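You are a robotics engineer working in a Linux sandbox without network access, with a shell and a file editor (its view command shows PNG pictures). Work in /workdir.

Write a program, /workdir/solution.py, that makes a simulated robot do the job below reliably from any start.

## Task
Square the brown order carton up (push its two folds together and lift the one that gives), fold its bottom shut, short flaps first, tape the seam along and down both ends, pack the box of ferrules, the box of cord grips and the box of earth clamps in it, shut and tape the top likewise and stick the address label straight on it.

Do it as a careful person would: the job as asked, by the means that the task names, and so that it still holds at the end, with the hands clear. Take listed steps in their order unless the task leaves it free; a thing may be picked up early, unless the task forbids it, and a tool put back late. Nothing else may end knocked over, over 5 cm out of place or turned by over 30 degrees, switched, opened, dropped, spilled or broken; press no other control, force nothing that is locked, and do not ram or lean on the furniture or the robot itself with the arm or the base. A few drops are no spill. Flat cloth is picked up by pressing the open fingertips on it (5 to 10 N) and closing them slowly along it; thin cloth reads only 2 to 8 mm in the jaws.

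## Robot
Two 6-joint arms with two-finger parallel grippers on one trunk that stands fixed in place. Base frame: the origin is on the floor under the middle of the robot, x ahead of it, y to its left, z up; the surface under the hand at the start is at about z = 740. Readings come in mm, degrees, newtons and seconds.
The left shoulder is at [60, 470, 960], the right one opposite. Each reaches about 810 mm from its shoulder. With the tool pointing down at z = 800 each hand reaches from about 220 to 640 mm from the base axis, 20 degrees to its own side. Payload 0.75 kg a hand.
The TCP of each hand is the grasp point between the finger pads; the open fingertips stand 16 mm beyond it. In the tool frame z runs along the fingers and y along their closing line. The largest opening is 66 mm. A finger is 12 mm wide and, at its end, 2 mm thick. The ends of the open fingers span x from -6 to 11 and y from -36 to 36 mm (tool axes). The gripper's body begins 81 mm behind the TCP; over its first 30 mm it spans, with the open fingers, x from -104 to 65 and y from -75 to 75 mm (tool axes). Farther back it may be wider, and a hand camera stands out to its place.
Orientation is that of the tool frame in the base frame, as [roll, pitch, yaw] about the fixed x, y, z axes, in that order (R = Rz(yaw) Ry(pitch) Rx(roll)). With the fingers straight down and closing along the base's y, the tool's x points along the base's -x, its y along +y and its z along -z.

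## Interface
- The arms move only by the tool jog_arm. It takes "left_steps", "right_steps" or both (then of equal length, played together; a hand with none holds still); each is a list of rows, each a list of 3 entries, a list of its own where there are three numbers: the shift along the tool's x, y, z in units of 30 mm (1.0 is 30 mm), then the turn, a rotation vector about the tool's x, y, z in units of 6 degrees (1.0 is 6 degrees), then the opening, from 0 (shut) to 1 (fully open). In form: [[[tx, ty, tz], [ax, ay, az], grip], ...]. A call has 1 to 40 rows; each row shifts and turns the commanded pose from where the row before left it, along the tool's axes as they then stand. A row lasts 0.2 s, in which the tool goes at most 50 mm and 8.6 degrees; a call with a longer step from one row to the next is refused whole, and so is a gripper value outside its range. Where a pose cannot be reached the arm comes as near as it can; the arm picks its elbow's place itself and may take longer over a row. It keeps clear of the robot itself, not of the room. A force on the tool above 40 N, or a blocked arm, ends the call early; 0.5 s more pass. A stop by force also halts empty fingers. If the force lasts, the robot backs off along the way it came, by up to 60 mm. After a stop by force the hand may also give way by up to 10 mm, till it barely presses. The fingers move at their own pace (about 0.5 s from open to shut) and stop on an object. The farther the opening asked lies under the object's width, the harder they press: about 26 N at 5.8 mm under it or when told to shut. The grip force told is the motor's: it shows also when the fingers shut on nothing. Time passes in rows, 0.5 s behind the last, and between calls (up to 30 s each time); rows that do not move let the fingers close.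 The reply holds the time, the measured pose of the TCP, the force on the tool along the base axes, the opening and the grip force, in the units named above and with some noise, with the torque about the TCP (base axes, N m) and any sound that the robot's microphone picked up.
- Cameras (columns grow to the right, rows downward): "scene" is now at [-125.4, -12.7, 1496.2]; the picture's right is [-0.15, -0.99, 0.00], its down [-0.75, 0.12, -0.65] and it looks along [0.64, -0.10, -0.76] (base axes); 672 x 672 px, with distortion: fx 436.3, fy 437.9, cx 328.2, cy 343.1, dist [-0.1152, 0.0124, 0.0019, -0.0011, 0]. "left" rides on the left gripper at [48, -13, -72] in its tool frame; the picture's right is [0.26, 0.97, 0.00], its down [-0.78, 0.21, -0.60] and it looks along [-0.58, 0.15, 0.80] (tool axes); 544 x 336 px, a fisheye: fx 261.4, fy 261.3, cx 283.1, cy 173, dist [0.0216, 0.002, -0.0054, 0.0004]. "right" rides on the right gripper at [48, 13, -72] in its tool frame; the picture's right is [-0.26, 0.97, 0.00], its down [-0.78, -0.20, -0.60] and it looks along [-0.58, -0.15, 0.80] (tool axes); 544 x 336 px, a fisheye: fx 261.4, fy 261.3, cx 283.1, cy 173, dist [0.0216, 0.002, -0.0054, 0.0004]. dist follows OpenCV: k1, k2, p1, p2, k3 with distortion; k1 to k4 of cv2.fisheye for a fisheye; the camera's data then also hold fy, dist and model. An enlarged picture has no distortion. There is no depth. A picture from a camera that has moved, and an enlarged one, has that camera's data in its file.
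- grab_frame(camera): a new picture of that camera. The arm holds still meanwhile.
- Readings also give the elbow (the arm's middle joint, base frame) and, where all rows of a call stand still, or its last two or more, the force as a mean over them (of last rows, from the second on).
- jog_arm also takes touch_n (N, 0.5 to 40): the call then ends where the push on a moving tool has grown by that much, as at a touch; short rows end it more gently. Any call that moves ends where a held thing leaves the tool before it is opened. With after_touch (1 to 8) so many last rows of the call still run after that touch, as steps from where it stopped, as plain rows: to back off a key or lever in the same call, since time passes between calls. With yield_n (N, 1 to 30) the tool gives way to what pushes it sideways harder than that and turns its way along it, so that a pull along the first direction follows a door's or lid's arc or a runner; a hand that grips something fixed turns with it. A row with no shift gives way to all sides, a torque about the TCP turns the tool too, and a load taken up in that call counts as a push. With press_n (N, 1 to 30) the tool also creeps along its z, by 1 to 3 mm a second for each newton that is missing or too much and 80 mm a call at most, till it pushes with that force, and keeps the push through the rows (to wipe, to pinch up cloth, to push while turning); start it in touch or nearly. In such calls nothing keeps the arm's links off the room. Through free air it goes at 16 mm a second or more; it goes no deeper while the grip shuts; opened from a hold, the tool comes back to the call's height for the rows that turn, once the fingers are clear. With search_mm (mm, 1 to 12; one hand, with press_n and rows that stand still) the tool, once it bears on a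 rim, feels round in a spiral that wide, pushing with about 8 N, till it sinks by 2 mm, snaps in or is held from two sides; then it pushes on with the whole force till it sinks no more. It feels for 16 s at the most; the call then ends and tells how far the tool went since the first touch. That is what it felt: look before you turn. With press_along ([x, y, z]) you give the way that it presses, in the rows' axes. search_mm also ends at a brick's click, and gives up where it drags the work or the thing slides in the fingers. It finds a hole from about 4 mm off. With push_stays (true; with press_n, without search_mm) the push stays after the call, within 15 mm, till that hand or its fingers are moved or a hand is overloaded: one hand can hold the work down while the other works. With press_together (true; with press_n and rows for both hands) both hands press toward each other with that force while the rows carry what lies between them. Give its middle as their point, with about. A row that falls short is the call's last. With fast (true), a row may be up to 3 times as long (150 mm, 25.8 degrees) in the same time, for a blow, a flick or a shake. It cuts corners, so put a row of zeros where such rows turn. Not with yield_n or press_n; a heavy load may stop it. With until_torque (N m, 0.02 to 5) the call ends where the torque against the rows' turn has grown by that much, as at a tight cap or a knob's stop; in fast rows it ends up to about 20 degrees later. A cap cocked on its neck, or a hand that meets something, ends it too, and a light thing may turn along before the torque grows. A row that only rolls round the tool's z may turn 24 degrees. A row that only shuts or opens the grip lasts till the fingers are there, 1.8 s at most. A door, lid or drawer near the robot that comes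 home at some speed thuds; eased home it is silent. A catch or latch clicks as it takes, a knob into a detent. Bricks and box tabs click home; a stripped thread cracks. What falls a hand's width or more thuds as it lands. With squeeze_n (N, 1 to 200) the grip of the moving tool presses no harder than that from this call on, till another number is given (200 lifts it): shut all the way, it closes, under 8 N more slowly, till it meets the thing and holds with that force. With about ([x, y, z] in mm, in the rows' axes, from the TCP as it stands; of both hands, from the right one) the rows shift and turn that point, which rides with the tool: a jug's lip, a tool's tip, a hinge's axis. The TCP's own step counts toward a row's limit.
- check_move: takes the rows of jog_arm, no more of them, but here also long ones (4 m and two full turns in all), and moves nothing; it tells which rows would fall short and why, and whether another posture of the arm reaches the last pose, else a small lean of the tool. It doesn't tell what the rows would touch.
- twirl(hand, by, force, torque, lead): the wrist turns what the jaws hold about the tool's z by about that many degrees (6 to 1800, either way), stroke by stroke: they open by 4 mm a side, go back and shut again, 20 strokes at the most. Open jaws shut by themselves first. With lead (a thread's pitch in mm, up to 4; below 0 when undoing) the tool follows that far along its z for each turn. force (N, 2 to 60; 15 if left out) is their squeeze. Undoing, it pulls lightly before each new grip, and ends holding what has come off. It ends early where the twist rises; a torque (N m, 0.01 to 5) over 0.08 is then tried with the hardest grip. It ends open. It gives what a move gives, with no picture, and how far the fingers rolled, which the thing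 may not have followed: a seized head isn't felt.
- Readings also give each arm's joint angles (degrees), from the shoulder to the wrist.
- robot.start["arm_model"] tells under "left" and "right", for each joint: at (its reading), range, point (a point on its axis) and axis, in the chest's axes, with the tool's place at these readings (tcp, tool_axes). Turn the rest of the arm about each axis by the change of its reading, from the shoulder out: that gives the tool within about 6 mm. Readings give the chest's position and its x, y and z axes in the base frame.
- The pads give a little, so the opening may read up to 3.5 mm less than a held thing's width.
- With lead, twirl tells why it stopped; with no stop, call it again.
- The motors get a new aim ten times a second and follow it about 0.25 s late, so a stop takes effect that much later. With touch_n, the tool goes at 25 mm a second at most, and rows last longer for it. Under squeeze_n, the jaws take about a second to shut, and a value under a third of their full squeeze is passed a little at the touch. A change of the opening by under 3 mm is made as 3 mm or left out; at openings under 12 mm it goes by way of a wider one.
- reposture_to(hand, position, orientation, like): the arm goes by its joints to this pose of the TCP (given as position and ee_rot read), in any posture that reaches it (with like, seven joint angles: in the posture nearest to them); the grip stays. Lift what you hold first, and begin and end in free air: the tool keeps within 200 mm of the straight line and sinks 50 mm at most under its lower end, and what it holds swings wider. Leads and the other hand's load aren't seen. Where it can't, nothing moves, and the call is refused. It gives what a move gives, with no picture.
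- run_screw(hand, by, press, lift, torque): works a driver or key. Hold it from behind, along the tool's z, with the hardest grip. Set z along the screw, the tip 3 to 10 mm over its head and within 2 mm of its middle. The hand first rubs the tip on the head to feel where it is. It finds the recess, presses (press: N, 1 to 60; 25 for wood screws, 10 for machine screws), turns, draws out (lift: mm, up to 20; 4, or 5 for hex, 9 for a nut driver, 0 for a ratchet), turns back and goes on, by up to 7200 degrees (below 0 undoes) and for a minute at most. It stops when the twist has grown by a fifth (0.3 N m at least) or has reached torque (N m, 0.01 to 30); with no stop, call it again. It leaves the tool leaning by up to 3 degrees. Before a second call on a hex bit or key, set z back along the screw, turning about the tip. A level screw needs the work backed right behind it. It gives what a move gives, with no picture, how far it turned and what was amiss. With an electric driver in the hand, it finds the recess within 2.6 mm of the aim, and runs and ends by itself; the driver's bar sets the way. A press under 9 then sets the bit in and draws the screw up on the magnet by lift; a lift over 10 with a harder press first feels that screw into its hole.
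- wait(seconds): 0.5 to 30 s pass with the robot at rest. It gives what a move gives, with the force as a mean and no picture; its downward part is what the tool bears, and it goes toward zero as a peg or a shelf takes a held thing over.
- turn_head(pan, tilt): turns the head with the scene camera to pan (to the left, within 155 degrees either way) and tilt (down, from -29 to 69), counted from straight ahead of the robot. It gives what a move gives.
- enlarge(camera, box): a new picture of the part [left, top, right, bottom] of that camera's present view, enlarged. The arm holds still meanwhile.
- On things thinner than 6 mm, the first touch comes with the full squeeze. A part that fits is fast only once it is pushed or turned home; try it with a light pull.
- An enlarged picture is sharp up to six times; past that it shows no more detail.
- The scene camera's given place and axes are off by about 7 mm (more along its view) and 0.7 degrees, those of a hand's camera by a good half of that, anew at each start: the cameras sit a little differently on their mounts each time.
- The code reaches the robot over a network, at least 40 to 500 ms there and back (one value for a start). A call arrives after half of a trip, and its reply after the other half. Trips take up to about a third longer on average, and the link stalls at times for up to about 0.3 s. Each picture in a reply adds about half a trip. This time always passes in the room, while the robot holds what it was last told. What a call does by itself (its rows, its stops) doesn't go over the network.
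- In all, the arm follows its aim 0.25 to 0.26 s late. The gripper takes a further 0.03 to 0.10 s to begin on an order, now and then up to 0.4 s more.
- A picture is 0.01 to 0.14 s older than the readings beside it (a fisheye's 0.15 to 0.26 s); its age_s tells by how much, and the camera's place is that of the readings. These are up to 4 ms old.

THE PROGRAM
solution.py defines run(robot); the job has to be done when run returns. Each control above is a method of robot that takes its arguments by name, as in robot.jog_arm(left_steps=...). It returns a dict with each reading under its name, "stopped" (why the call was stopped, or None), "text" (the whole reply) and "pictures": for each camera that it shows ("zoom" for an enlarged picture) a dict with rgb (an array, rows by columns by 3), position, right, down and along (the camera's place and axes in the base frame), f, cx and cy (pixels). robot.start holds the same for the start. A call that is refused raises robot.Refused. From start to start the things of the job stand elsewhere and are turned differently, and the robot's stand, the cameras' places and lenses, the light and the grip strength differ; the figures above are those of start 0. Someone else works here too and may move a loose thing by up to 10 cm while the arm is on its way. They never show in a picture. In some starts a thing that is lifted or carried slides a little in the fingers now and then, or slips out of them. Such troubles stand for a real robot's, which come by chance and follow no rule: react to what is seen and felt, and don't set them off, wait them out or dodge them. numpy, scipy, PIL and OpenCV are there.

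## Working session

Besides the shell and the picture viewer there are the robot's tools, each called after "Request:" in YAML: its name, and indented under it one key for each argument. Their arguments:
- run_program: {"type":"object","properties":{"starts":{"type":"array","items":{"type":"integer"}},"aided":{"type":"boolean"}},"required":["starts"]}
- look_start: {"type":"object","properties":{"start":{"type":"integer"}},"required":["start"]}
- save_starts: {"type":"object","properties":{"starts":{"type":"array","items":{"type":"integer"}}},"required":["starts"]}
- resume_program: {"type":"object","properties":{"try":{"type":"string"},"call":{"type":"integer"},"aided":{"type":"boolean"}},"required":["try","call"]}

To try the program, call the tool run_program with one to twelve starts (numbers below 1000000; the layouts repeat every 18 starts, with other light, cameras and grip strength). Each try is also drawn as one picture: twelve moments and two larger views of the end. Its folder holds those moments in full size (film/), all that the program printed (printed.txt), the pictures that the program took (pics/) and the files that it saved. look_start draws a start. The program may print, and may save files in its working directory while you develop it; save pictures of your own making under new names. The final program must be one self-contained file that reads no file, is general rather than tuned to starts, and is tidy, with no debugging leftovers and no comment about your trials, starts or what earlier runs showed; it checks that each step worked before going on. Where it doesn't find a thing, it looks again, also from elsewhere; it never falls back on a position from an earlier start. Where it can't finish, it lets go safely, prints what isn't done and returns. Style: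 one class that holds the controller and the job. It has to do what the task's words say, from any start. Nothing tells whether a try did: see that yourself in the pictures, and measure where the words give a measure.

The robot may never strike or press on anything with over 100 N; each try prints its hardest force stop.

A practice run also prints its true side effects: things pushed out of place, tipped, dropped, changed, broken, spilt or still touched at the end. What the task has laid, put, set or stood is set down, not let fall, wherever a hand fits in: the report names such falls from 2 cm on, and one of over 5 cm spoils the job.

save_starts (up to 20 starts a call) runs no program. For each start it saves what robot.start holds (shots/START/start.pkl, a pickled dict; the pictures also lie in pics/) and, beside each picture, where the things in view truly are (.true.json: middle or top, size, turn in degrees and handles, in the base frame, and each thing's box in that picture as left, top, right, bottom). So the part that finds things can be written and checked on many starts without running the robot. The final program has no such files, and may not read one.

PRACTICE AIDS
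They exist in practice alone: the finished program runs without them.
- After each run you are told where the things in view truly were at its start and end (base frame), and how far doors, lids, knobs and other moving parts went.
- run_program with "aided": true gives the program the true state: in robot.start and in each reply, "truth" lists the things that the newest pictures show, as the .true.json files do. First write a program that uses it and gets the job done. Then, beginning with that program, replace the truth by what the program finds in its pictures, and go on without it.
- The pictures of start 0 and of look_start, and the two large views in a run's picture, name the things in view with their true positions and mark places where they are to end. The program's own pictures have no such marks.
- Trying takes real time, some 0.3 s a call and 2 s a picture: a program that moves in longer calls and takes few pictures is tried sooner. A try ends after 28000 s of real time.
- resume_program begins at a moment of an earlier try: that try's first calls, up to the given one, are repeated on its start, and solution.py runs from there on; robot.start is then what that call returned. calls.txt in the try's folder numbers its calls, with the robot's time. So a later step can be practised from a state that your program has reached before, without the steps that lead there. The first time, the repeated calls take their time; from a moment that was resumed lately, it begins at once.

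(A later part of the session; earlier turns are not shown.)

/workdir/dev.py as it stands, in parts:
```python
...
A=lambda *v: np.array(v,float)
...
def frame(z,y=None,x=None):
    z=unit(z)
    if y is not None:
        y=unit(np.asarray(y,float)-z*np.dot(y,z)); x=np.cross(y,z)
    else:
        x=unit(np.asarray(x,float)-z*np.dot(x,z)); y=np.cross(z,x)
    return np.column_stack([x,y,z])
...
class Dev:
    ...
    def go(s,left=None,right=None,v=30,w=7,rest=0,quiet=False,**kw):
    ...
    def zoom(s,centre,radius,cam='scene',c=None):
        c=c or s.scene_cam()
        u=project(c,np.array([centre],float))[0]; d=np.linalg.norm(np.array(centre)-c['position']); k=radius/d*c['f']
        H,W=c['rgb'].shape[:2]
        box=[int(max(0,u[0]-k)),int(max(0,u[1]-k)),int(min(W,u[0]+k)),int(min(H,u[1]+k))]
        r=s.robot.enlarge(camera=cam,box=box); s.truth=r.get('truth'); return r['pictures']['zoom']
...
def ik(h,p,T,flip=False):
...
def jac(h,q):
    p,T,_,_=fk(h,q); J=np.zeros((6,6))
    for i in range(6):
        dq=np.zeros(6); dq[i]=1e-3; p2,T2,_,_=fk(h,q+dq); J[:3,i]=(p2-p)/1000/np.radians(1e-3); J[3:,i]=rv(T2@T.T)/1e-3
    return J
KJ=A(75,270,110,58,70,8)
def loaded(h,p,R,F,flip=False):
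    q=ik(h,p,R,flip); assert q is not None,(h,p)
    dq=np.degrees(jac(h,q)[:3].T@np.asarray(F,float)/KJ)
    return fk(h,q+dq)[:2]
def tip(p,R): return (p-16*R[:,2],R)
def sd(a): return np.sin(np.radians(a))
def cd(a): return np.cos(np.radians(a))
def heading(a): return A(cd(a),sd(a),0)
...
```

```bash
cd /workdir; ls; cat dev.py; cat solution.py
```

```text
__pycache__
dev.py
mont.py
pics
runs
shots
solution.py
start0
states
t1.py
v
import numpy as np, cv2, json, os, pickle
from scipy.spatial.transform import Rotation as Ro
np.set_printoptions(precision=1, suppress=True, linewidth=200)
A=lambda *v: np.array(v,float)
def unit(v): v=np.asarray(v,float); return v/np.linalg.norm(v)
def rot(axis,deg): return Ro.from_rotvec(unit(axis)*np.radians(deg)).as_matrix()
def frame(z,y=None,x=None):
    z=unit(z)
    if y is not None:
        y=unit(np.asarray(y,float)-z*np.dot(y,z)); x=np.cross(y,z)
    else:
        x=unit(np.asarray(x,float)-z*np.dot(x,z)); y=np.cross(z,x)
    return np.column_stack([x,y,z])
DOWN=frame([0,0,-1],[0,1,0])
def rv(R): return np.degrees(Ro.from_matrix(R).as_rotvec())
def eul(e): return Ro.from_euler('xyz',e,degrees=True).as_matrix()
class Dev:
    def __init__(s,robot):
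        s.robot=robot; s.r=robot.start; s.cmd={}; s.g={}; s.n=0
        for h in ('left','right'):
            s.cmd[h]=s.pose(h); s.g[h]=s.r[h+'_grip_width']/66 if s.r[h+'_gripper_force']<3 else 0
        s.g={h:min(1,max(0,v)) for h,v in s.g.items()}
        f=s.key()
        if os.path.exists(f): s.cmd,s.g=pickle.load(open(f,'rb')); print('state restored')
    def key(s): return '/workdir/states/%.1f_%.0f_%.0f.pkl'%(s.r['clock'],s.r['left_position'][1],s.r['right_position'][0])
    def keep(s): pickle.dump((s.cmd,s.g),open(s.key(),'wb'))
    def pose(s,h): return np.array(s.r[h+'_position'],float), eul(s.r[h+'_ee_rot'])
    def rows(s,h,way,n):
        p,R=s.cmd[h]; g=s.g[h]; out=[]
        for w,k in zip(way,n):
            w=w or (None,None,None)
            p1=p if w[0] is None else np.asarray(w[0],float); R1=R if w[1] is None else w[1]
            if len(w)>2 and w[2] is not None: g=w[2]
            d=rv(R.T@R1)/k; dp=(p1-p)/k
            for i in range(k):
                out.append([(R.T@dp/30).tolist(),(d/6).tolist(),float(g)])
                R=R@Ro.from_rotvec(np.radians(d)).as_matrix()
            p=p1
        return out,(p,R),g
    def count(s,h,way,v,w):
        p,R=s.cmd[h]; n=[]
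        for x in way:
            x=x or (None,None)
            p1=p if x[0] is None else np.asarray(x[0],float); R1=R if x[1] is None else x[1]
            n.append(max(1,int(np.ceil(max(np.linalg.norm(p1-p)/v,np.linalg.norm(rv(R.T@R1))/w)))))
            p,R=p1,R1
        return n
    def go(s,left=None,right=None,v=30,w=7,rest=0,quiet=False,**kw):
        ways={h:(x if isinstance(x,list) else [x]) for h,x in (('left',left),('right',right)) if x is not None}
        m=max(len(x) for x in ways.values())
        ways={h:x+[None]*(m-len(x)+rest) for h,x in ways.items()}
        n=np.max([s.count(h,x,v,w) for h,x in ways.items()],axis=0)
        R={}
        for h,x in ways.items(): R[h],s.cmd[h],s.g[h]=s.rows(h,x,n)
        for i in range(0,int(sum(n)),40):
            s.r=s.robot.jog_arm(**{h+'_steps':x[i:i+40] for h,x in R.items()},**kw)
            extra=[l for l in s.r['text'].split('\n') if not l.startswith(('left_','right_','clock','chest','head','left joints','right joints','truth'))]
            if extra: print('   !',' | '.join(extra).replace('the force on the tool changed by as much as was asked; the commanded pose now lies on the row\'s line, as far along as the tool got','touch')[:300])
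            if s.r['stopped'] or 'out of reach' in s.r['text']:
                for h in ways: s.cmd[h]=s.pose(h)
                break
        if not quiet:
            for h in ways: s.show(h)
        if 'press_n' in kw or 'yield_n' in kw:
            for h in ways: s.cmd[h]=s.pose(h)
        s.keep()
        return s.r
    def show(s,h):
        p,R=s.pose(h); c,Rc=s.cmd[h]
        print(f"t{s.r['clock']:.0f} {h[0].upper()} p",p,'err',p-c,rv(R@Rc.T),'F',np.array(s.r[h+'_contact_force']),'w',s.r[h+'_grip_width'],s.r[h+'_gripper_force'],'q',np.round(np.delete(s.r[h+'_joint angles'],2)).astype(int))
    def pic(s,cam='scene'):
        r=s.robot.grab_frame(camera=cam); s.truth=r.get('truth'); return r['pictures'][cam]
    def zoom(s,centre,radius,cam='scene',c=None):
        c=c or s.scene_cam()
        u=project(c,np.array([centre],float))[0]; d=np.linalg.norm(np.array(centre)-c['position']); k=radius/d*c['f']
        H,W=c['rgb'].shape[:2]
        box=[int(max(0,u[0]-k)),int(max(0,u[1]-k)),int(min(W,u[0]+k)),int(min(H,u[1]+k))]
        r=s.robot.enlarge(camera=cam,box=box); s.truth=r.get('truth'); return r['pictures']['zoom']
    def scene_cam(s):
        if not hasattr(s,'sc'): s.sc=s.pic()
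        return s.sc
    def tell(s,key='carton'):
        t=s.truth; t=t['things'] if isinstance(t,dict) else t
        o=[]
        for x in t or []:
            if key in x['name']:
                nm=x['name'].replace('brown order carton','C')
                o.append(f"{nm}:{x['now']}" if 'now' in x else f"{nm}:{x.get('centre',x.get('top'))} yaw {x.get('yaw')} tilt {x.get('tilt')}")
        print('   T','; '.join(sorted(x for x in o if 'inside' not in x)).replace('C ','').replace('bottom flap','B').replace('top flap','T').replace('.0',''))
def project(c,P):
    Q=(np.asarray(P,float)-c['position'])@np.array([c['right'],c['down'],c['along']]).T
    x,y=Q[...,0]/Q[...,2],Q[...,1]/Q[...,2]
    if c.get('model')=='radial':
        k1,k2,p1,p2,k3=c['dist']; r2=x*x+y*y; g=1+k1*r2+k2*r2**2+k3*r2**3
        x,y=x*g+2*p1*x*y+p2*(r2+2*x*x),y*g+p1*(r2+2*y*y)+2*p2*x*y
    elif c.get('model')=='fisheye':
        r=np.hypot(Q[...,0],Q[...,1]); t=np.arctan2(r,Q[...,2]); k=c['dist']
        td=t*(1+k[0]*t**2+k[1]*t**4+k[2]*t**6+k[3]*t**8); x,y=Q[...,0]/r*td,Q[...,1]/r*td
    return np.stack([c['f']*x+c['cx'],c.get('fy',c['f'])*y+c['cy']],-1)
def ray(c,uv):
    uv=np.asarray(uv,float).reshape(-1,1,2)
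    K=np.array([[c['f'],0,c['cx']],[0,c.get('fy',c['f']),c['cy']],[0,0,1]])
    if c.get('model')=='radial': n=cv2.undistortPoints(uv,K,np.array(c['dist'],float))
    elif c.get('model')=='fisheye': n=cv2.fisheye.undistortPoints(uv,K,np.array(c['dist'],float))
    else: n=cv2.undistortPoints(uv,K,None)
    n=n.reshape(-1,2); d=np.c_[n,np.ones(len(n))]@np.array([c['right'],c['down'],c['along']])
    return d/np.linalg.norm(d,axis=1,keepdims=True)
def onz(c,uv,z):
    d=ray(c,uv); p=np.array(c['position']); return p+d*((z-p[2])/d[:,2])[:,None]
def load(f):
    c=json.load(open(f[:-4]+'.json')); c={k:(np.array(v) if isinstance(v,list) else v) for k,v in c.items()}
    c['rgb']=cv2.imread(f)[...,::-1].copy(); return c
def campose(h,eye,target,up):
    sg=1 if h=='right' else -1
    Cr=np.column_stack([A(-0.26*sg,0.97,0),A(-0.78,-0.2*sg,-0.6),A(-0.58,-0.15*sg,0.8)])
    u,_,vt=np.linalg.svd(Cr); Cr=u@vt
    al=unit(np.asarray(target,float)-eye); dn=unit(-np.asarray(up,float)+al*np.dot(up,al)); rt=np.cross(dn,al)
    R=np.column_stack([rt,dn,al])@Cr.T
    return np.asarray(eye,float)-R@A(48,13*sg,-72),R
LIM=A([-175,175],[-104,70],[2,178],[-175,175],[-105,126],[-175,175])
def fk(h,q):
    sg=1 if h=='right' else -1
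    R=rot([0,0,1],sg*q[0]); p=A(60,-470*sg,960)
    R=R@rot([0,1,0],q[1]); e=p+R@A(60,0,300)
    R=R@rot([0,1,0],q[2]-90); w=e+R@A(300,0,0)
    R=R@rot([1,0,0],sg*q[3])@rot([0,1,0],q[4])@rot([1,0,0],sg*q[5])
    T=R@np.column_stack([[0,0,-1],[0,1,0],[1,0,0]])
    return w+199.7*T[:,2],T,e,w
def ik(h,p,T,flip=False):
    sg=1 if h=='right' else -1
    w=np.asarray(p,float)-199.7*T[:,2]-A(60,-470*sg,960)
    az=np.degrees(np.arctan2(w[1],w[0])); r=np.hypot(w[0],w[1]); D=np.hypot(r,w[2]); a=np.hypot(60,300)
    if D>a+300-0.5: return None
    el=np.degrees(np.arctan2(w[2],r)); b=np.degrees(np.arccos((a*a+D*D-300**2)/(2*a*D))); g=np.degrees(np.arccos((a*a+300**2-D*D)/(2*a*300)))
    q2=90-(el+b)-np.degrees(np.arctan2(60,300)); pitch=-(el+b)+(180-g); q3=pitch-q2+90
    M=(rot([0,0,1],az)@rot([0,1,0],pitch)).T@T@np.column_stack([[0,0,-1],[0,1,0],[1,0,0]]).T
    q4,q5,q6=Ro.from_matrix(M).as_euler('XYX',degrees=True)
    if flip: q4,q5,q6=(q4+360)%360-180,-q5,(q6+360)%360-180
    return A(sg*az,q2,q3,sg*q4,q5,sg*q6)
def ok(h,p,T):
    q=ik(h,p,T)
    return q is not None and bool(np.all((q>LIM[:,0])&(q<LIM[:,1])))
def truth(s,name):
    t=s['truth']; t=t['things'] if isinstance(t,dict) else t
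    return next((x for x in t if x['name']==name),None)
def _q(s,h): return np.delete(s.r[h+'_joint angles'],2).astype(float)
def _jway(s,h,p,R,g=None,flip=False,q6=None):
    q0=ik(h,*s.cmd[h],flip=s.q(h)[4]<0); qm=s.q(h)
    if q0 is None: q0=qm
    q0=q0+360*np.round((qm-q0)/360); q1=ik(h,p,R,flip)
    assert q1 is not None and np.all((q1>LIM[:,0])&(q1<LIM[:,1])),(h,q1)
    n=int(max(2,np.max(np.abs(q1-q0)/A(4,4,5,7,7,7))))+1
    return [fk(h,q0+(q1-q0)*t)[:2]+(g,) for t in np.linspace(0,1,n+1)[1:]]
def _goq(s,left=None,right=None,flip=False,**kw):
    ways={h:s.jway(h,*x,flip=flip) for h,x in (('left',left),('right',right)) if x is not None}
    return s.go(**ways,v=45,w=8.4,**kw)
Dev.q=_q; Dev.jway=_jway; Dev.goq=_goq
def ortho(c,o,ex,ey,xr,yr,s=3,grid=20,gamma=0.8):
    xx,yy=np.meshgrid(np.arange(xr[0],xr[1],1/s),np.arange(yr[1],yr[0],-1/s))
    P=np.asarray(o,float)+xx[...,None]*np.asarray(ex,float)+yy[...,None]*np.asarray(ey,float)
    uv=project(c,P).astype(np.float32)
    im=cv2.remap(c['rgb'][...,::-1].copy(),uv[...,0],uv[...,1],cv2.INTER_LINEAR)
    im=(255*(im/255.)**gamma).astype(np.uint8)
    if grid:
        ov=im.copy()
        for x in range(int(np.ceil(xr[0]/grid))*grid,int(xr[1]),grid):
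            k=int((x-xr[0])*s); cv2.line(ov,(k,0),(k,im.shape[0]),(255,0,0),1); cv2.putText(im,str(x),(k,12),0,.4,(0,0,255)); cv2.putText(ov,str(x),(k,12),0,.4,(0,0,255))
        for y in range(int(np.ceil(yr[0]/grid))*grid,int(yr[1]),grid):
            k=int((yr[1]-y)*s); cv2.line(ov,(0,k),(im.shape[1],k),(255,0,0),1); cv2.putText(im,str(y),(0,k),0,.4,(0,0,255)); cv2.putText(ov,str(y),(0,k),0,.4,(0,0,255))
        im=cv2.addWeighted(im,.6,ov,.4,0)
    return im
Z=A(0,0,1); X=A(1,0,0); Y=A(0,1,0)
def _log(s):
    with open('log.pkl','ab') as f: pickle.dump(({h:(s.cmd[h][0].copy(),s.cmd[h][1].copy()) for h in s.cmd},{k:v for k,v in s.r.items() if k not in('pictures','truth')}),f)
_go0=Dev.go
def _go(s,*a,**k):
    r=_go0(s,*a,**k); _log(s); return r
Dev.go=_go
def readlog(f):
    o=[]
    with open(f,'rb') as g:
        while 1:
            try: o.append(pickle.load(g))
            except EOFError: return o
def things(t): return t['things'] if isinstance(t,dict) else (t or [])
def gunpose(t,guess):
    from scipy.optimize import least_squares
    g=next((x for x in things(t) if 'gun' in x['name']),None)
    if g is None: return None
    c=A(*g['centre']); hd=A(*g['handles'][0])
    def res(v):
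        R=Ro.from_rotvec(v).as_matrix()@guess
        tilt=np.degrees(np.arccos(np.clip(R[2,2],-1,1))); yaw=np.degrees(np.arctan2(R[1,0],R[0,0]))
        return np.r_[R@A(-94,-16,0)+c-hd,tilt-g['tilt'],((yaw-g['yaw']+180)%360-180)*np.hypot(R[0,0],R[1,0]),v*.3]
    v=least_squares(res,np.zeros(3)).x
    return c,Ro.from_rotvec(v).as_matrix()@guess
ROLLER=A(141.5,-50.5,0)
def gunR(m,e):
    xg=-np.cos(np.radians(e))*m-np.sin(np.radians(e))*Z; zg=-np.cross(m,Z)
    return np.column_stack([xg,np.cross(zg,xg),zg])
def viewpose(h,eye,target):
    best=None; al=unit(np.asarray(target,float)-eye)
    for a in range(0,360,15):
        up=rot(al,a)@unit(Z-al*al[2]); p,R=campose(h,np.asarray(eye,float),target,up); q=ik(h,p,R)
        if q is None or not ok(h,p,R): continue
        c=abs(q[3])+abs(q[5])+(200 if abs(q[4])<15 else 0)+(500 if min(p[2],(p+R@A(-104,0,-100))[2])<800 else 0)
        if best is None or c<best[0]: best=(c,p,R)
    return best[1:]
class Gun:
    def __init__(s,d):
        s.d=d; a=np.radians(38); s.Rt=frame(A(np.sin(a),0,-np.cos(a)),x=-X); s.pt=A(-46,-16,0)
    def rel(s,fit=False):
        d=s.d; p,R=d.pose('right'); gp=gunpose(d.truth,R@s.Rt.T)
        if gp is None: print('no gun'); return
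        c,G=gp; k=[x for x in things(d.truth) if x['name']=='brown order carton']; s.c,s.G=c,G
        print('  TCP in gun',G.T@(p-c),'rot',rv(s.Rt@R.T@G),'roller',c+G@ROLLER,'elev %.0f'%np.degrees(np.arctan2(-G[2,0],G[2,1])),np.round(G[:,2],2).tolist(),[(x['centre'],x['yaw']) for x in k])
        if fit: s.Rt=G.T@R; s.pt=G.T@(p-c)
    def pose(s,roller,G): return (roller+G@(s.pt-ROLLER),G@s.Rt)
def _hzoom(s,cam,centre,radius):
    p,R=s.pose(cam); sg=1 if cam=='right' else -1
    Cr=np.column_stack([A(-0.26*sg,0.97,0),A(-0.78,-0.2*sg,-0.6),A(-0.58,-0.15*sg,0.8)]); C=R@Cr
    c=dict(position=p+R@A(48,13*sg,-72),right=C[:,0],down=C[:,1],along=C[:,2],f=261.4,cx=283,cy=173,model='fisheye',dist=[0,0,0,0],rgb=np.zeros((336,544)))
    return s.zoom(centre,radius,cam,c)
Dev.hzoom=_hzoom
def jac(h,q):
    p,T,_,_=fk(h,q); J=np.zeros((6,6))
    for i in range(6):
        dq=np.zeros(6); dq[i]=1e-3; p2,T2,_,_=fk(h,q+dq); J[:3,i]=(p2-p)/1000/np.radians(1e-3); J[3:,i]=rv(T2@T.T)/1e-3
    return J
KJ=A(75,270,110,58,70,8)
def loaded(h,p,R,F,flip=False):
    q=ik(h,p,R,flip); assert q is not None,(h,p)
    dq=np.degrees(jac(h,q)[:3].T@np.asarray(F,float)/KJ)
    return fk(h,q+dq)[:2]
def tip(p,R): return (p-16*R[:,2],R)
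def sd(a): return np.sin(np.radians(a))
def cd(a): return np.cos(np.radians(a))
def heading(a): return A(cd(a),sd(a),0)
def _tipat(s,h): p,R=s.pose(h); return p+16*R[:,2]
Dev.tipat=_tipat
def _carton(s):
    T={x['name'].replace('brown order carton','').strip():x for x in things(s.truth) if 'brown order carton' in x['name']}
    th=T['left wall']['now'] if 'left wall' in T else 180-T['back wall']['now'] if 'back wall' in T else None
    c=T.get(''); print('   C theta',th,c and (c['centre'],c['yaw'],c['tilt']),{k.replace(' flap','').replace('bottom','B').replace('top','T'):v['now'] for k,v in T.items() if 'flap' in k and abs(v['now'])>1})
    return th,c,T
Dev.carton=_carton
import sys; sys.path.insert(0,'/workdir')
from dev import *
def run(robot):
    d=Dev(robot)
    k=truth(robot.start,'brown order carton'); c=A(*k['centre']); c[2]=740; u=heading(k['yaw'])
    d.go(left=(A(330,200,1000),DOWN,0),right=tip(c+70*u+50*Z,frame(-Z,y=-u))+(1,),quiet=True)
    d.go(right=tip(c+70*u,frame(-Z,y=-u)),v=4,touch_n=4)
    z=d.cmd['right'][0][2]-6; p=d.cmd['right'][0].copy(); p[2]=z
    d.go(right=[(p,None),(A(335,-165,z),DOWN)],v=8,w=2,rest=2)
    d.go(right=(A(335,-200,z+70),DOWN,0),quiet=True)
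    d.zoom(A(350,-170,760),260); th,k,T=d.carton()
    c=A(*k['centre']); c[2]=740; u=heading(k['yaw']); n=np.cross(Z,u)
    Lf=c-100*u; Rf=c+240*u
    RL=lambda t: frame(u*sd(t)-Z*cd(t),x=u)
    RR=lambda t: frame(-u*sd(t)-Z*cd(t),x=-n)
    d.goq(left=tip(Lf-18*u+90*Z,RL(20)),right=tip(Rf+18*u+90*Z,RR(15)))
    d.go(left=tip(Lf-18*u+25*Z,RL(20)),right=tip(Rf+18*u+25*Z,RR(15)),rest=1,quiet=True)
    for h,p,R in (('left',Lf-18*u,RL(20)),('right',Rf+18*u,RR(15))):
        d.go(**{h:tip(p-10*Z,R)},v=3,touch_n=4)
    zl,zr=d.tipat('left')[2],d.tipat('right')[2]
    pl=Lf-5*u; pl[2]=zl; pr=Rf+3*u; pr[2]=zr
    for P in (4,12):
        d.go(left=loaded('left',*tip(pl,RL(20)),P*u-2*Z),right=loaded('right',*tip(pr,RR(15)),-P*u),v=5,rest=3)
    d.zoom(A(350,-170,760),260); d.carton()
    e=((d.tipat('right')-d.tipat('left'))-(pr-pl))@u; print('gap error',e); pr=pr+e*u
    for P,h in ((20,0),(20,8),(24,12),(28,16)):
        d.go(left=loaded('left',*tip(pl,RL(20)),P*u-2*Z),right=loaded('right',*tip(pr+h*Z,RR(15)),-P*u),v=3,rest=3)
        d.zoom(A(350,-170,760),260); th,_,_=d.carton()
        if th>8: break
```

View /workdir/start0/pics/000_scene.png

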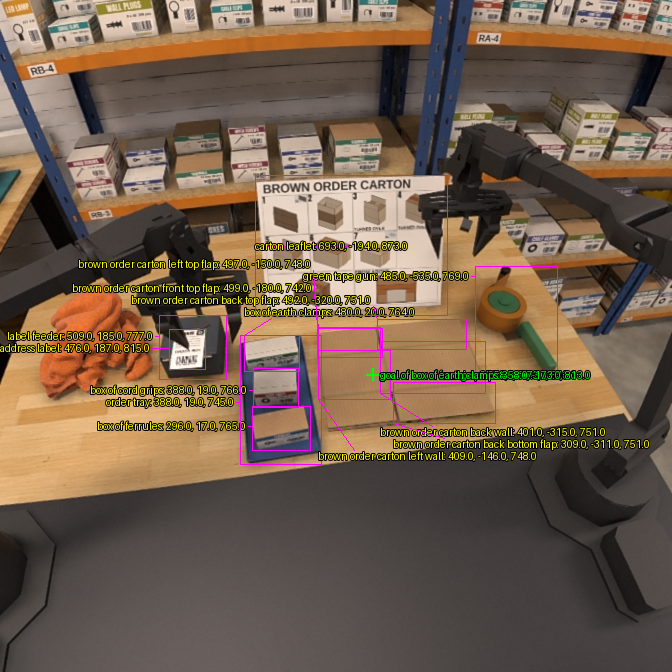

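```bash
cd /workdir; cat runs/027_start3/calls.txt | head -20; cat runs/027_start3/printed.txt | cut -c1-220 | head -30; python3 - <<'E'
from dev import *
for h,p,R in (('left',A(341,0,740),frame(-Y*sd(20)-Z*cd(20),x=-Y)),('left',A(341,0,740),frame(-Y*sd(35)-Z*cd(35),x=-Y)),('left',A(341,0,740),frame(-Y*sd(45)-Z*cd(45),y=Y)),('left',A(341,-120,740),frame(-Y*sd(45)-Z*cd(45),y=Y)),('right',A(341,-340,740),frame(Y*sd(15)-Z*cd(15),x=-X))):
    q=ik(h,*tip(p,R)); J=jac(h,q)[:3]; C=J@np.diag(1/KJ)@J.T*1000; print(h,q); print(np.round(C,2).tolist())
E
```

```text
1 2.7 s jog_arm
2 6.3 s jog_arm
3 9.5 s jog_arm
4 10.9 s jog_arm
5 11.2 s grab_frame
6 11.7 s enlarge
7 15.3 s jog_arm
8 16.9 s jog_arm
9 19.5 s jog_arm
10 23.0 s jog_arm
11 25.3 s jog_arm
12 27.7 s jog_arm
13 28.1 s enlarge
14 33.0 s jog_arm
15 33.3 s enlarge
16 35.5 s jog_arm
17 35.9 s enlarge
18 38.3 s jog_arm
19 38.6 s enlarge
20 40.9 s jog_arm
   ! stopped in row 13 (right hand): touch
t6 R p [ 404.4 -164.7  767.2] err [0. 0. 0.] [0. 0. 0.] F [-0.6  0.5  1.4] w 66.0 0.1 q [42 38 93  0 49 27]
t10 R p [ 347.2 -165.3  767. ] err [12.2 -0.3  5.8] [ 0.7 -1.1  0.6] F [8.9 4.8 6.9] w 66.0 0.0 q [ 47  32 105   0  42  46]
   C theta 2.0 ([341.0, -99.0, 742.0], -88.0, 0) {}
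t15 L p [336.1  29.  841.2] err [-0.6  4.6 -3.8] [ 1.1  0.8 -0.2] F [-4.3  5.9  0.8] w 0.0 16.0 q [ 54  32  89  16  45 136]
t15 R p [ 349.9 -358.4  843.6] err [-0.2  2.6 -1.9] [0.4 0.3 0.3] F [ 6.9  1.3 -2.5] w 0.0 17.6 q [ 11   6 130  22  44  -7]
   ! stopped in row 9 (left hand): touch
t20 L p [338.4  23.5 759.7] err [0. 0. 0.] [0. 0. 0.] F [ 0.1 -1.7  1.8] w 0.0 15.4 q [ 54  42  90  20  34 130]
   ! stopped in row 12 (right hand): touch
t23 R p [ 354.8 -357.7  754.6] err [0. 0. 0.] [0. 0. 0.] F [-0.2  0.4  0.7] w 0.0 17.5 q [ 11  22 132  35  27 -23]
t25 L p [336.3  11.5 763.4] err [3.8 6.7 2.3] [0.6 0.1 0.7] F [-6.8 13.8  6.1] w 0.0 15.3 q [ 55  42  88  19  35 133]
t25 R p [ 350.  -350.3  754.7] err [ 1.2 -9.9 -0.8] [-0.2  0.1 -0.9] F [ 0.1 -7.2 -1.1] w 0.0 17.2 q [ 13  22 132  34  28 -19]
t28 L p [324.6 -11.2 772.4] err [-1.4  2.2  0.6] [ 0.7  0.1 -0.1] F [-4.1  6.4  2.5] w 0.0 15.4 q [ 57  42  86  19  34 133]
t28 R p [ 344.6 -331.7  756.2] err [-2.2 -2.6 -1.1] [-0.2  0.3 -0.1] F [-2.3 -1.3 -0.1] w 0.0 16.6 q [ 16  22 132  34  28 -18]
   C theta 2.0 ([342.0, -85.0, 742.0], -89.0, 0) {}
gap error -37.296366266727695
t33 L p [318.5 -28.6 780.9] err [ 0.   2.6 -2. ] [ 0.5 -0.   0.1] F [ 0.6 -0.4 -0.9] w 0.0 15.5 q [ 59  42  84  20  33 133]
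t33 R p [ 343.4 -288.4  760.7] err [ -1.5 -10.1  -0.7] [-0.5  0.7 -1.1] F [-4.2 -7.   2.9] w 0.0 17.3 q [ 24  22 129  34  28 -10]
   C theta 2.0 ([344.0, -43.0, 742.0], -90.0, 0) {}
t36 L p [318.6 -28.8 781. ] err [ 0.1  2.4 -1.9] [ 0.5 -0.   0.1] F [-0.9  0.8 -0.9] w 0.0 15.7 q [ 59  42  84  20  33 133]
t36 R p [ 341.4 -288.   762.5] err [-3.5 -9.7 -7. ] [-0.9  1.4 -1. ] F [ 0.2 -4.  -5.4] w 0.0 16.8 q [ 24  22 129  33  28  -9]
   C theta 2.0 ([343.0, -42.0, 742.0], -90.0, 0) {}
t38 L p [314.1 -35.5 784.5] err [-0.3  4.4 -4.1] [1.  0.2 0.2] F [-1.3  3.2 -1.1] w 0.0 16.0 q [ 60  42  84  20  32 133]
t38 R p [ 338.8 -283.1  766.7] err [ -5.  -11.   -8.3] [-1.2  1.7 -1. ] F [-0.8 -4.4 -5.7] w 0.0 17.0 q [ 25  21 129  32  29  -8]
   C theta 2.0 ([342.0, -38.0, 744.0], -91.0, 1) {}
t41 L p [309.8 -43.4 788.9] err [-0.3  5.2 -5.6] [1.2 0.4 0.2] F [-0.1  2.2 -1.8] w 0.0 15.3 q [ 60  42  83  20  32 133]
t41 R p [ 339.3 -278.6  771.9] err [ -3.3 -12.7  -8.7] [-1.3  1.7 -1.1] F [ 1.2 -6.1 -5.7] w 0.0 17.3 q [ 26  20 128  32  30  -7]
   C theta 2.1 ([342.0, -33.0, 745.0], -91.0, 2) {}
left [ 54.7  44.5  84.6  19.7  36.  130.2]
[[3.79, 0.9, 0.87], [0.9, 2.35, -1.26], [0.87, -1.26, 1.89]]
left [50.9 42.4 96.  59.7 24.7 89.1]
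[[4.01, 0.99, 0.89], [0.99, 2.05, -1.16], [0.89, -1.16, 1.85]]
left [ 48.5  43.4 101.1  92.5  28.  -34.9]
[[3.9, 1.11, 0.78], [1.11, 2.04, -1.19], [0.78, -1.19, 1.9]]
left [57.3 56.3 71.5 63.1 25.4  4.9]
[[5.36, 1.63, 0.86], [1.63, 1.91, -1.37], [0.86, -1.37, 2.73]]
right [ 14.8  20.7 133.9  35.3  25.7 -17.2]
[[2.72, -0.07, 0.77], [-0.07, 1.35, 0.25], [0.77, 0.25, 0.54]]
```

```bash
cd /workdir; cat > solution.py <<'E'
import sys; sys.path.insert(0,'/workdir')
from dev import *
def run(robot):
    d=Dev(robot)
    c=A(341,-99,740); u=heading(-88); n=np.cross(Z,u)
    Lf=c-100*u; Rf=c+240*u
    RL=lambda t: frame(u*sd(t)-Z*cd(t),x=u)
    RR=lambda t: frame(-u*sd(t)-Z*cd(t),x=-n)
    d.go(left=tip(Lf-14*u+25*Z,RL(22)),right=tip(Rf+14*u+25*Z,RR(15)),rest=1)
    d.go(left=tip(Lf-14*u-14*Z,RL(22)),right=tip(Rf+14*u-3*Z,RR(15)),v=6,rest=2)
    print(d.tipat('left'),d.tipat('right'))
    zr=d.tipat('right')[2]
    pl=Lf-12*Z; pr=Rf+2*u; pr[2]=zr
    for a,P in ((2,3),(8,10),(14,16)):
        d.go(left=tip(pl+a*u,RL(22)),right=loaded('right',*tip(pr,RR(15)),-P*u),v=5,rest=3)
    d.zoom(A(350,-170,760),260); d.carton()
    for a,P,h in ((20,22,0),(24,26,5),(28,30,10),(32,34,16),(36,38,24)):
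        d.go(left=tip(pl+a*u,RL(22)),right=loaded('right',*tip(pr+h*Z,RR(15)),-P*u),v=3,rest=3)
        d.zoom(A(350,-170,760),260); th,_,_=d.carton()
        if th>12: break
E
```

```text
(no output)
```

Request:
resume_program:
  try: "027_start3"
  call: 7
  aided: true

```text
start 3: the program ran to its end; ended at 42 s after 17 calls; force stops 9, the hardest at 49 N; side effects: oc carton back is still touched; oc carton left is still touched; picture: runs/028_start3/film.png
truly, at the start (base frame, mm): brown order carton middle [385.0, -100.0, 742.0], turned -75.0 degrees; box of ferrules middle [299.0, 115.0, 765.0], turned -87.0 degrees; brown order carton inside top [337.0, -113.0, 813.0], turned -75.0 degrees; box of cord grips middle [391.0, 115.0, 766.0], turned -94.0 degrees; box of earth clamps middle [483.0, 115.0, 764.0], turned -88.0 degrees; address label middle [470.0, 266.0, 815.0], turned -87.0 degrees; order tray middle [391.0, 115.0, 745.0], turned -90.0 degrees; brown order carton left bottom flap middle [293.0, -93.0, 748.0], turned to 0.0 degrees (shut 90.0, open 0.0); brown order carton front bottom flap middle [297.0, -124.0, 742.0], turned to 0.0 degrees (shut 90.0, open 0.0); brown order carton left wall middle [377.0, -71.0, 748.0], turned to 2.0 degrees (shut 90.0, open 0.0); label feeder middle [503.0, 268.0, 777.0], turned -87.0 degrees; brown order carton left top flap middle [462.0, -48.0, 748.0], turned to 0.0 degrees (shut 90.0, open 0.0); brown order carton back bottom flap middle [333.0, -259.0, 751.0], turned to 0.0 degrees (shut 90.0, open 0.0); brown order carton front top flap middle [473.0, -76.0, 742.0], turned to 0.0 degrees (shut 90.0, open 0.0); brown order carton back wall middle [421.0, -235.0,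 751.0], turned to 178.0 degrees (shut 90.0, open 0.0); brown order carton back top flap middle [510.0, -211.0, 751.0], turned to 0.0 degrees (shut 90.0, open 0.0)
truly, at the end (base frame, mm): brown order carton middle [359.0, -106.0, 742.0], turned -93.0 degrees; box of ferrules middle [299.0, 115.0, 765.0], turned -87.0 degrees; brown order carton inside top [310.0, -103.0, 814.0], turned -93.0 degrees; box of cord grips middle [391.0, 115.0, 766.0], turned -94.0 degrees; box of earth clamps middle [483.0, 115.0, 764.0], turned -88.0 degrees; address label middle [470.0, 266.0, 815.0], turned -87.0 degrees; brown order carton right wall middle [350.0, -276.0, 744.0], turned to 2.0 degrees (shut 90.0, open 0.0); brown order carton left wall middle [361.0, -76.0, 748.0], turned to 2.0 degrees (shut 90.0, open 0.0); brown order carton back wall middle [352.0, -246.0, 751.0], turned to 178.0 degrees (shut 90.0, open 0.0); order tray middle [391.0, 115.0, 745.0], turned -90.0 degrees; brown order carton left bottom flap middle [273.0, -71.0, 748.0], turned to 0.0 degrees (shut 90.0, open 0.0); brown order carton right bottom flap middle [263.0, -271.0, 744.0], turned to -0.0 degrees (shut 90.0, open 0.0); brown order carton left top flap middle [448.0, -81.0, 748.0], turned to 0.0 degrees (shut 90.0, open 0.0); brown order carton back top flap middle [443.0, -251.0, 750.0], turned to 0.0 degrees (shut 90.0, open 0.0); brown order carton front bottom flap middle [268.0, -101.0, 742.0], turned to 0.2 degrees (shut 90.0, open 0.0); brown order carton back bottom flap middle [260.0, -241.0, 750.0], turned to 0.0 degrees (shut 90.0, open 0.0)
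truly, parts that move: brown order carton left bottom flap turns from 90 (shut) to 0 (open) degrees: 0 at the start, 0 to 0 on the way, 0 at the end; brown order carton front bottom flap turns from 90 (shut) to 0 (open) degrees: 0 at the start, 0 to 0.2 on the way, 0.2 at the end; brown order carton left wall turns from 90 (shut) to 0 (open) degrees: 2 at the start, 2 to 2 on the way, 2 at the end; brown order carton left top flap turns from 90 (shut) to 0 (open) degrees: 0 at the start, 0 to 0 on the way, 0 at the end; brown order carton back bottom flap turns from 90 (shut) to 0 (open) degrees: 0 at the start, 0 to 0 on the way, 0 at the end; brown order carton front top flap turns from 90 (shut) to 0 (open) degrees: 0 at the start, 0 to 0.4 on the way, 0.4 at the end; brown order carton back wall turns from 90 (shut) to 0 (open) degrees: 178 at the start, 178 to 178 on the way, 178 at the end; brown order carton back top flap turns from 90 (shut) to 0 (open) degrees: 0 at the start, 0 to 0 on the way, 0 at the end
q [ 13  21 132  33  27 -18]
   C theta 2.0 ([356.0, -106.0, 742.0], -91.0, 0) {}
   ! stops so far: 5, the hardest at 49 N | stopped in row 9 (left hand): the force on the tool passed its limit at 42 N (the readings are from after the stop); the commanded pose is now the measured one
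t29 L p [352.2  10.9 760. ] err [0. 0. 0.] [0. 0. 0.] F [-1.6  1.7  5. ] w 0.3 0.2 q [ 53  44  85  22  35 131]
t29 R p [ 352.4 -352.6  756.5] err [0. 0. 0.] [0. 0. 0.] F [ 1.  -0.5 -1.2] w 0.0 17.7 q [ 13  21 132  33  27 -19]
   C theta 2.0 ([356.0, -106.0, 742.0], -91.0, 0) {}
   ! stops so far: 6, the hardest at 49 N | stopped in row 10 (left hand): the force on the tool passed its limit at 43 N (the readings are from after the stop); the commanded pose is now the measured one
t32 L p [354.4  10.8 759.7] err [0. 0. 0.] [0. 0. 0.] F [ 2.  -0.7  5.4] w 0.6 1.0 q [ 53  44  85  21  36 132]
t32 R p [ 351.7 -352.7  756.5] err [0. 0. 0.] [0. 0. 0.] F [ 1.  -0.3 -1.3] w 0.0 17.0 q [ 13  21 132  33  28 -18]
   C theta 2.0 ([357.0, -106.0, 742.0], -91.0, 0) {}
   ! stops so far: 7, the hardest at 49 N | stopped in row 10 (left hand): the force on the tool passed its limit at 40 N (the readings are from after the stop); the commanded pose is now the measured one
t35 L p [354.4  10.6 759.8] err [0. 0. 0.] [0. 0. 0.] F [-1.3  3.1  3.8] w 0.3 1.0 q [ 53  44  84  21  36 132]
t35 R p [ 348.7 -352.9  756.8] err [0. 0. 0.] [0. 0. 0.] F [ 2.1 -0.7 -0.8] w 0.0 17.2 q [ 13  21 132  32  28 -16]
   C theta 2.0 ([356.0, -106.0, 742.0], -92.0, 0) {}
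   ! stops so far: 8, the hardest at 49 N | stopped in row 10 (left hand): the force on the tool passed its limit at 40 N (the readings are from after the stop); the commanded pose is now the measured one
t38 L p [356.5  10.5 760. ] err [0. 0. 0.] [0. 0. 0.] F [-1.6  1.8  3.1] w 0.3 0.3 q [ 53  44  84  20  37 132]
t38 R p [ 348.2 -352.4  758.7] err [0. 0. 0.] [0. 0. 0.] F [ 0.8 -0.1 -0.2] w 0.0 17.5 q [ 13  21 132  31  29 -15]
   C theta 2.0 ([358.0, -106.0, 742.0], -92.0, 0) {}
   ! stops so far: 9, the hardest at 49 N | stopped in row 12 (left hand): the force on the tool passed its limit at 40 N (the readings are from after the stop); the commanded pose is now the measured one
t42 L p [358.9  10.7 759.8] err [0. 0. 0.] [0. 0. 0.] F [-1.2  2.9  4.8] w 0.3 0.6 q [ 53  45  83  20  38 134]
t42 R p [ 347.  -352.3  763.9] err [0. 0. 0.] [0. 0. 0.] F [-2.1 -0.1  0.1] w 0.0 17.4 q [ 13  20 132  30  30 -14]
   C theta 2.0 ([359.0, -106.0, 742.0], -93.0, 0) {}
```

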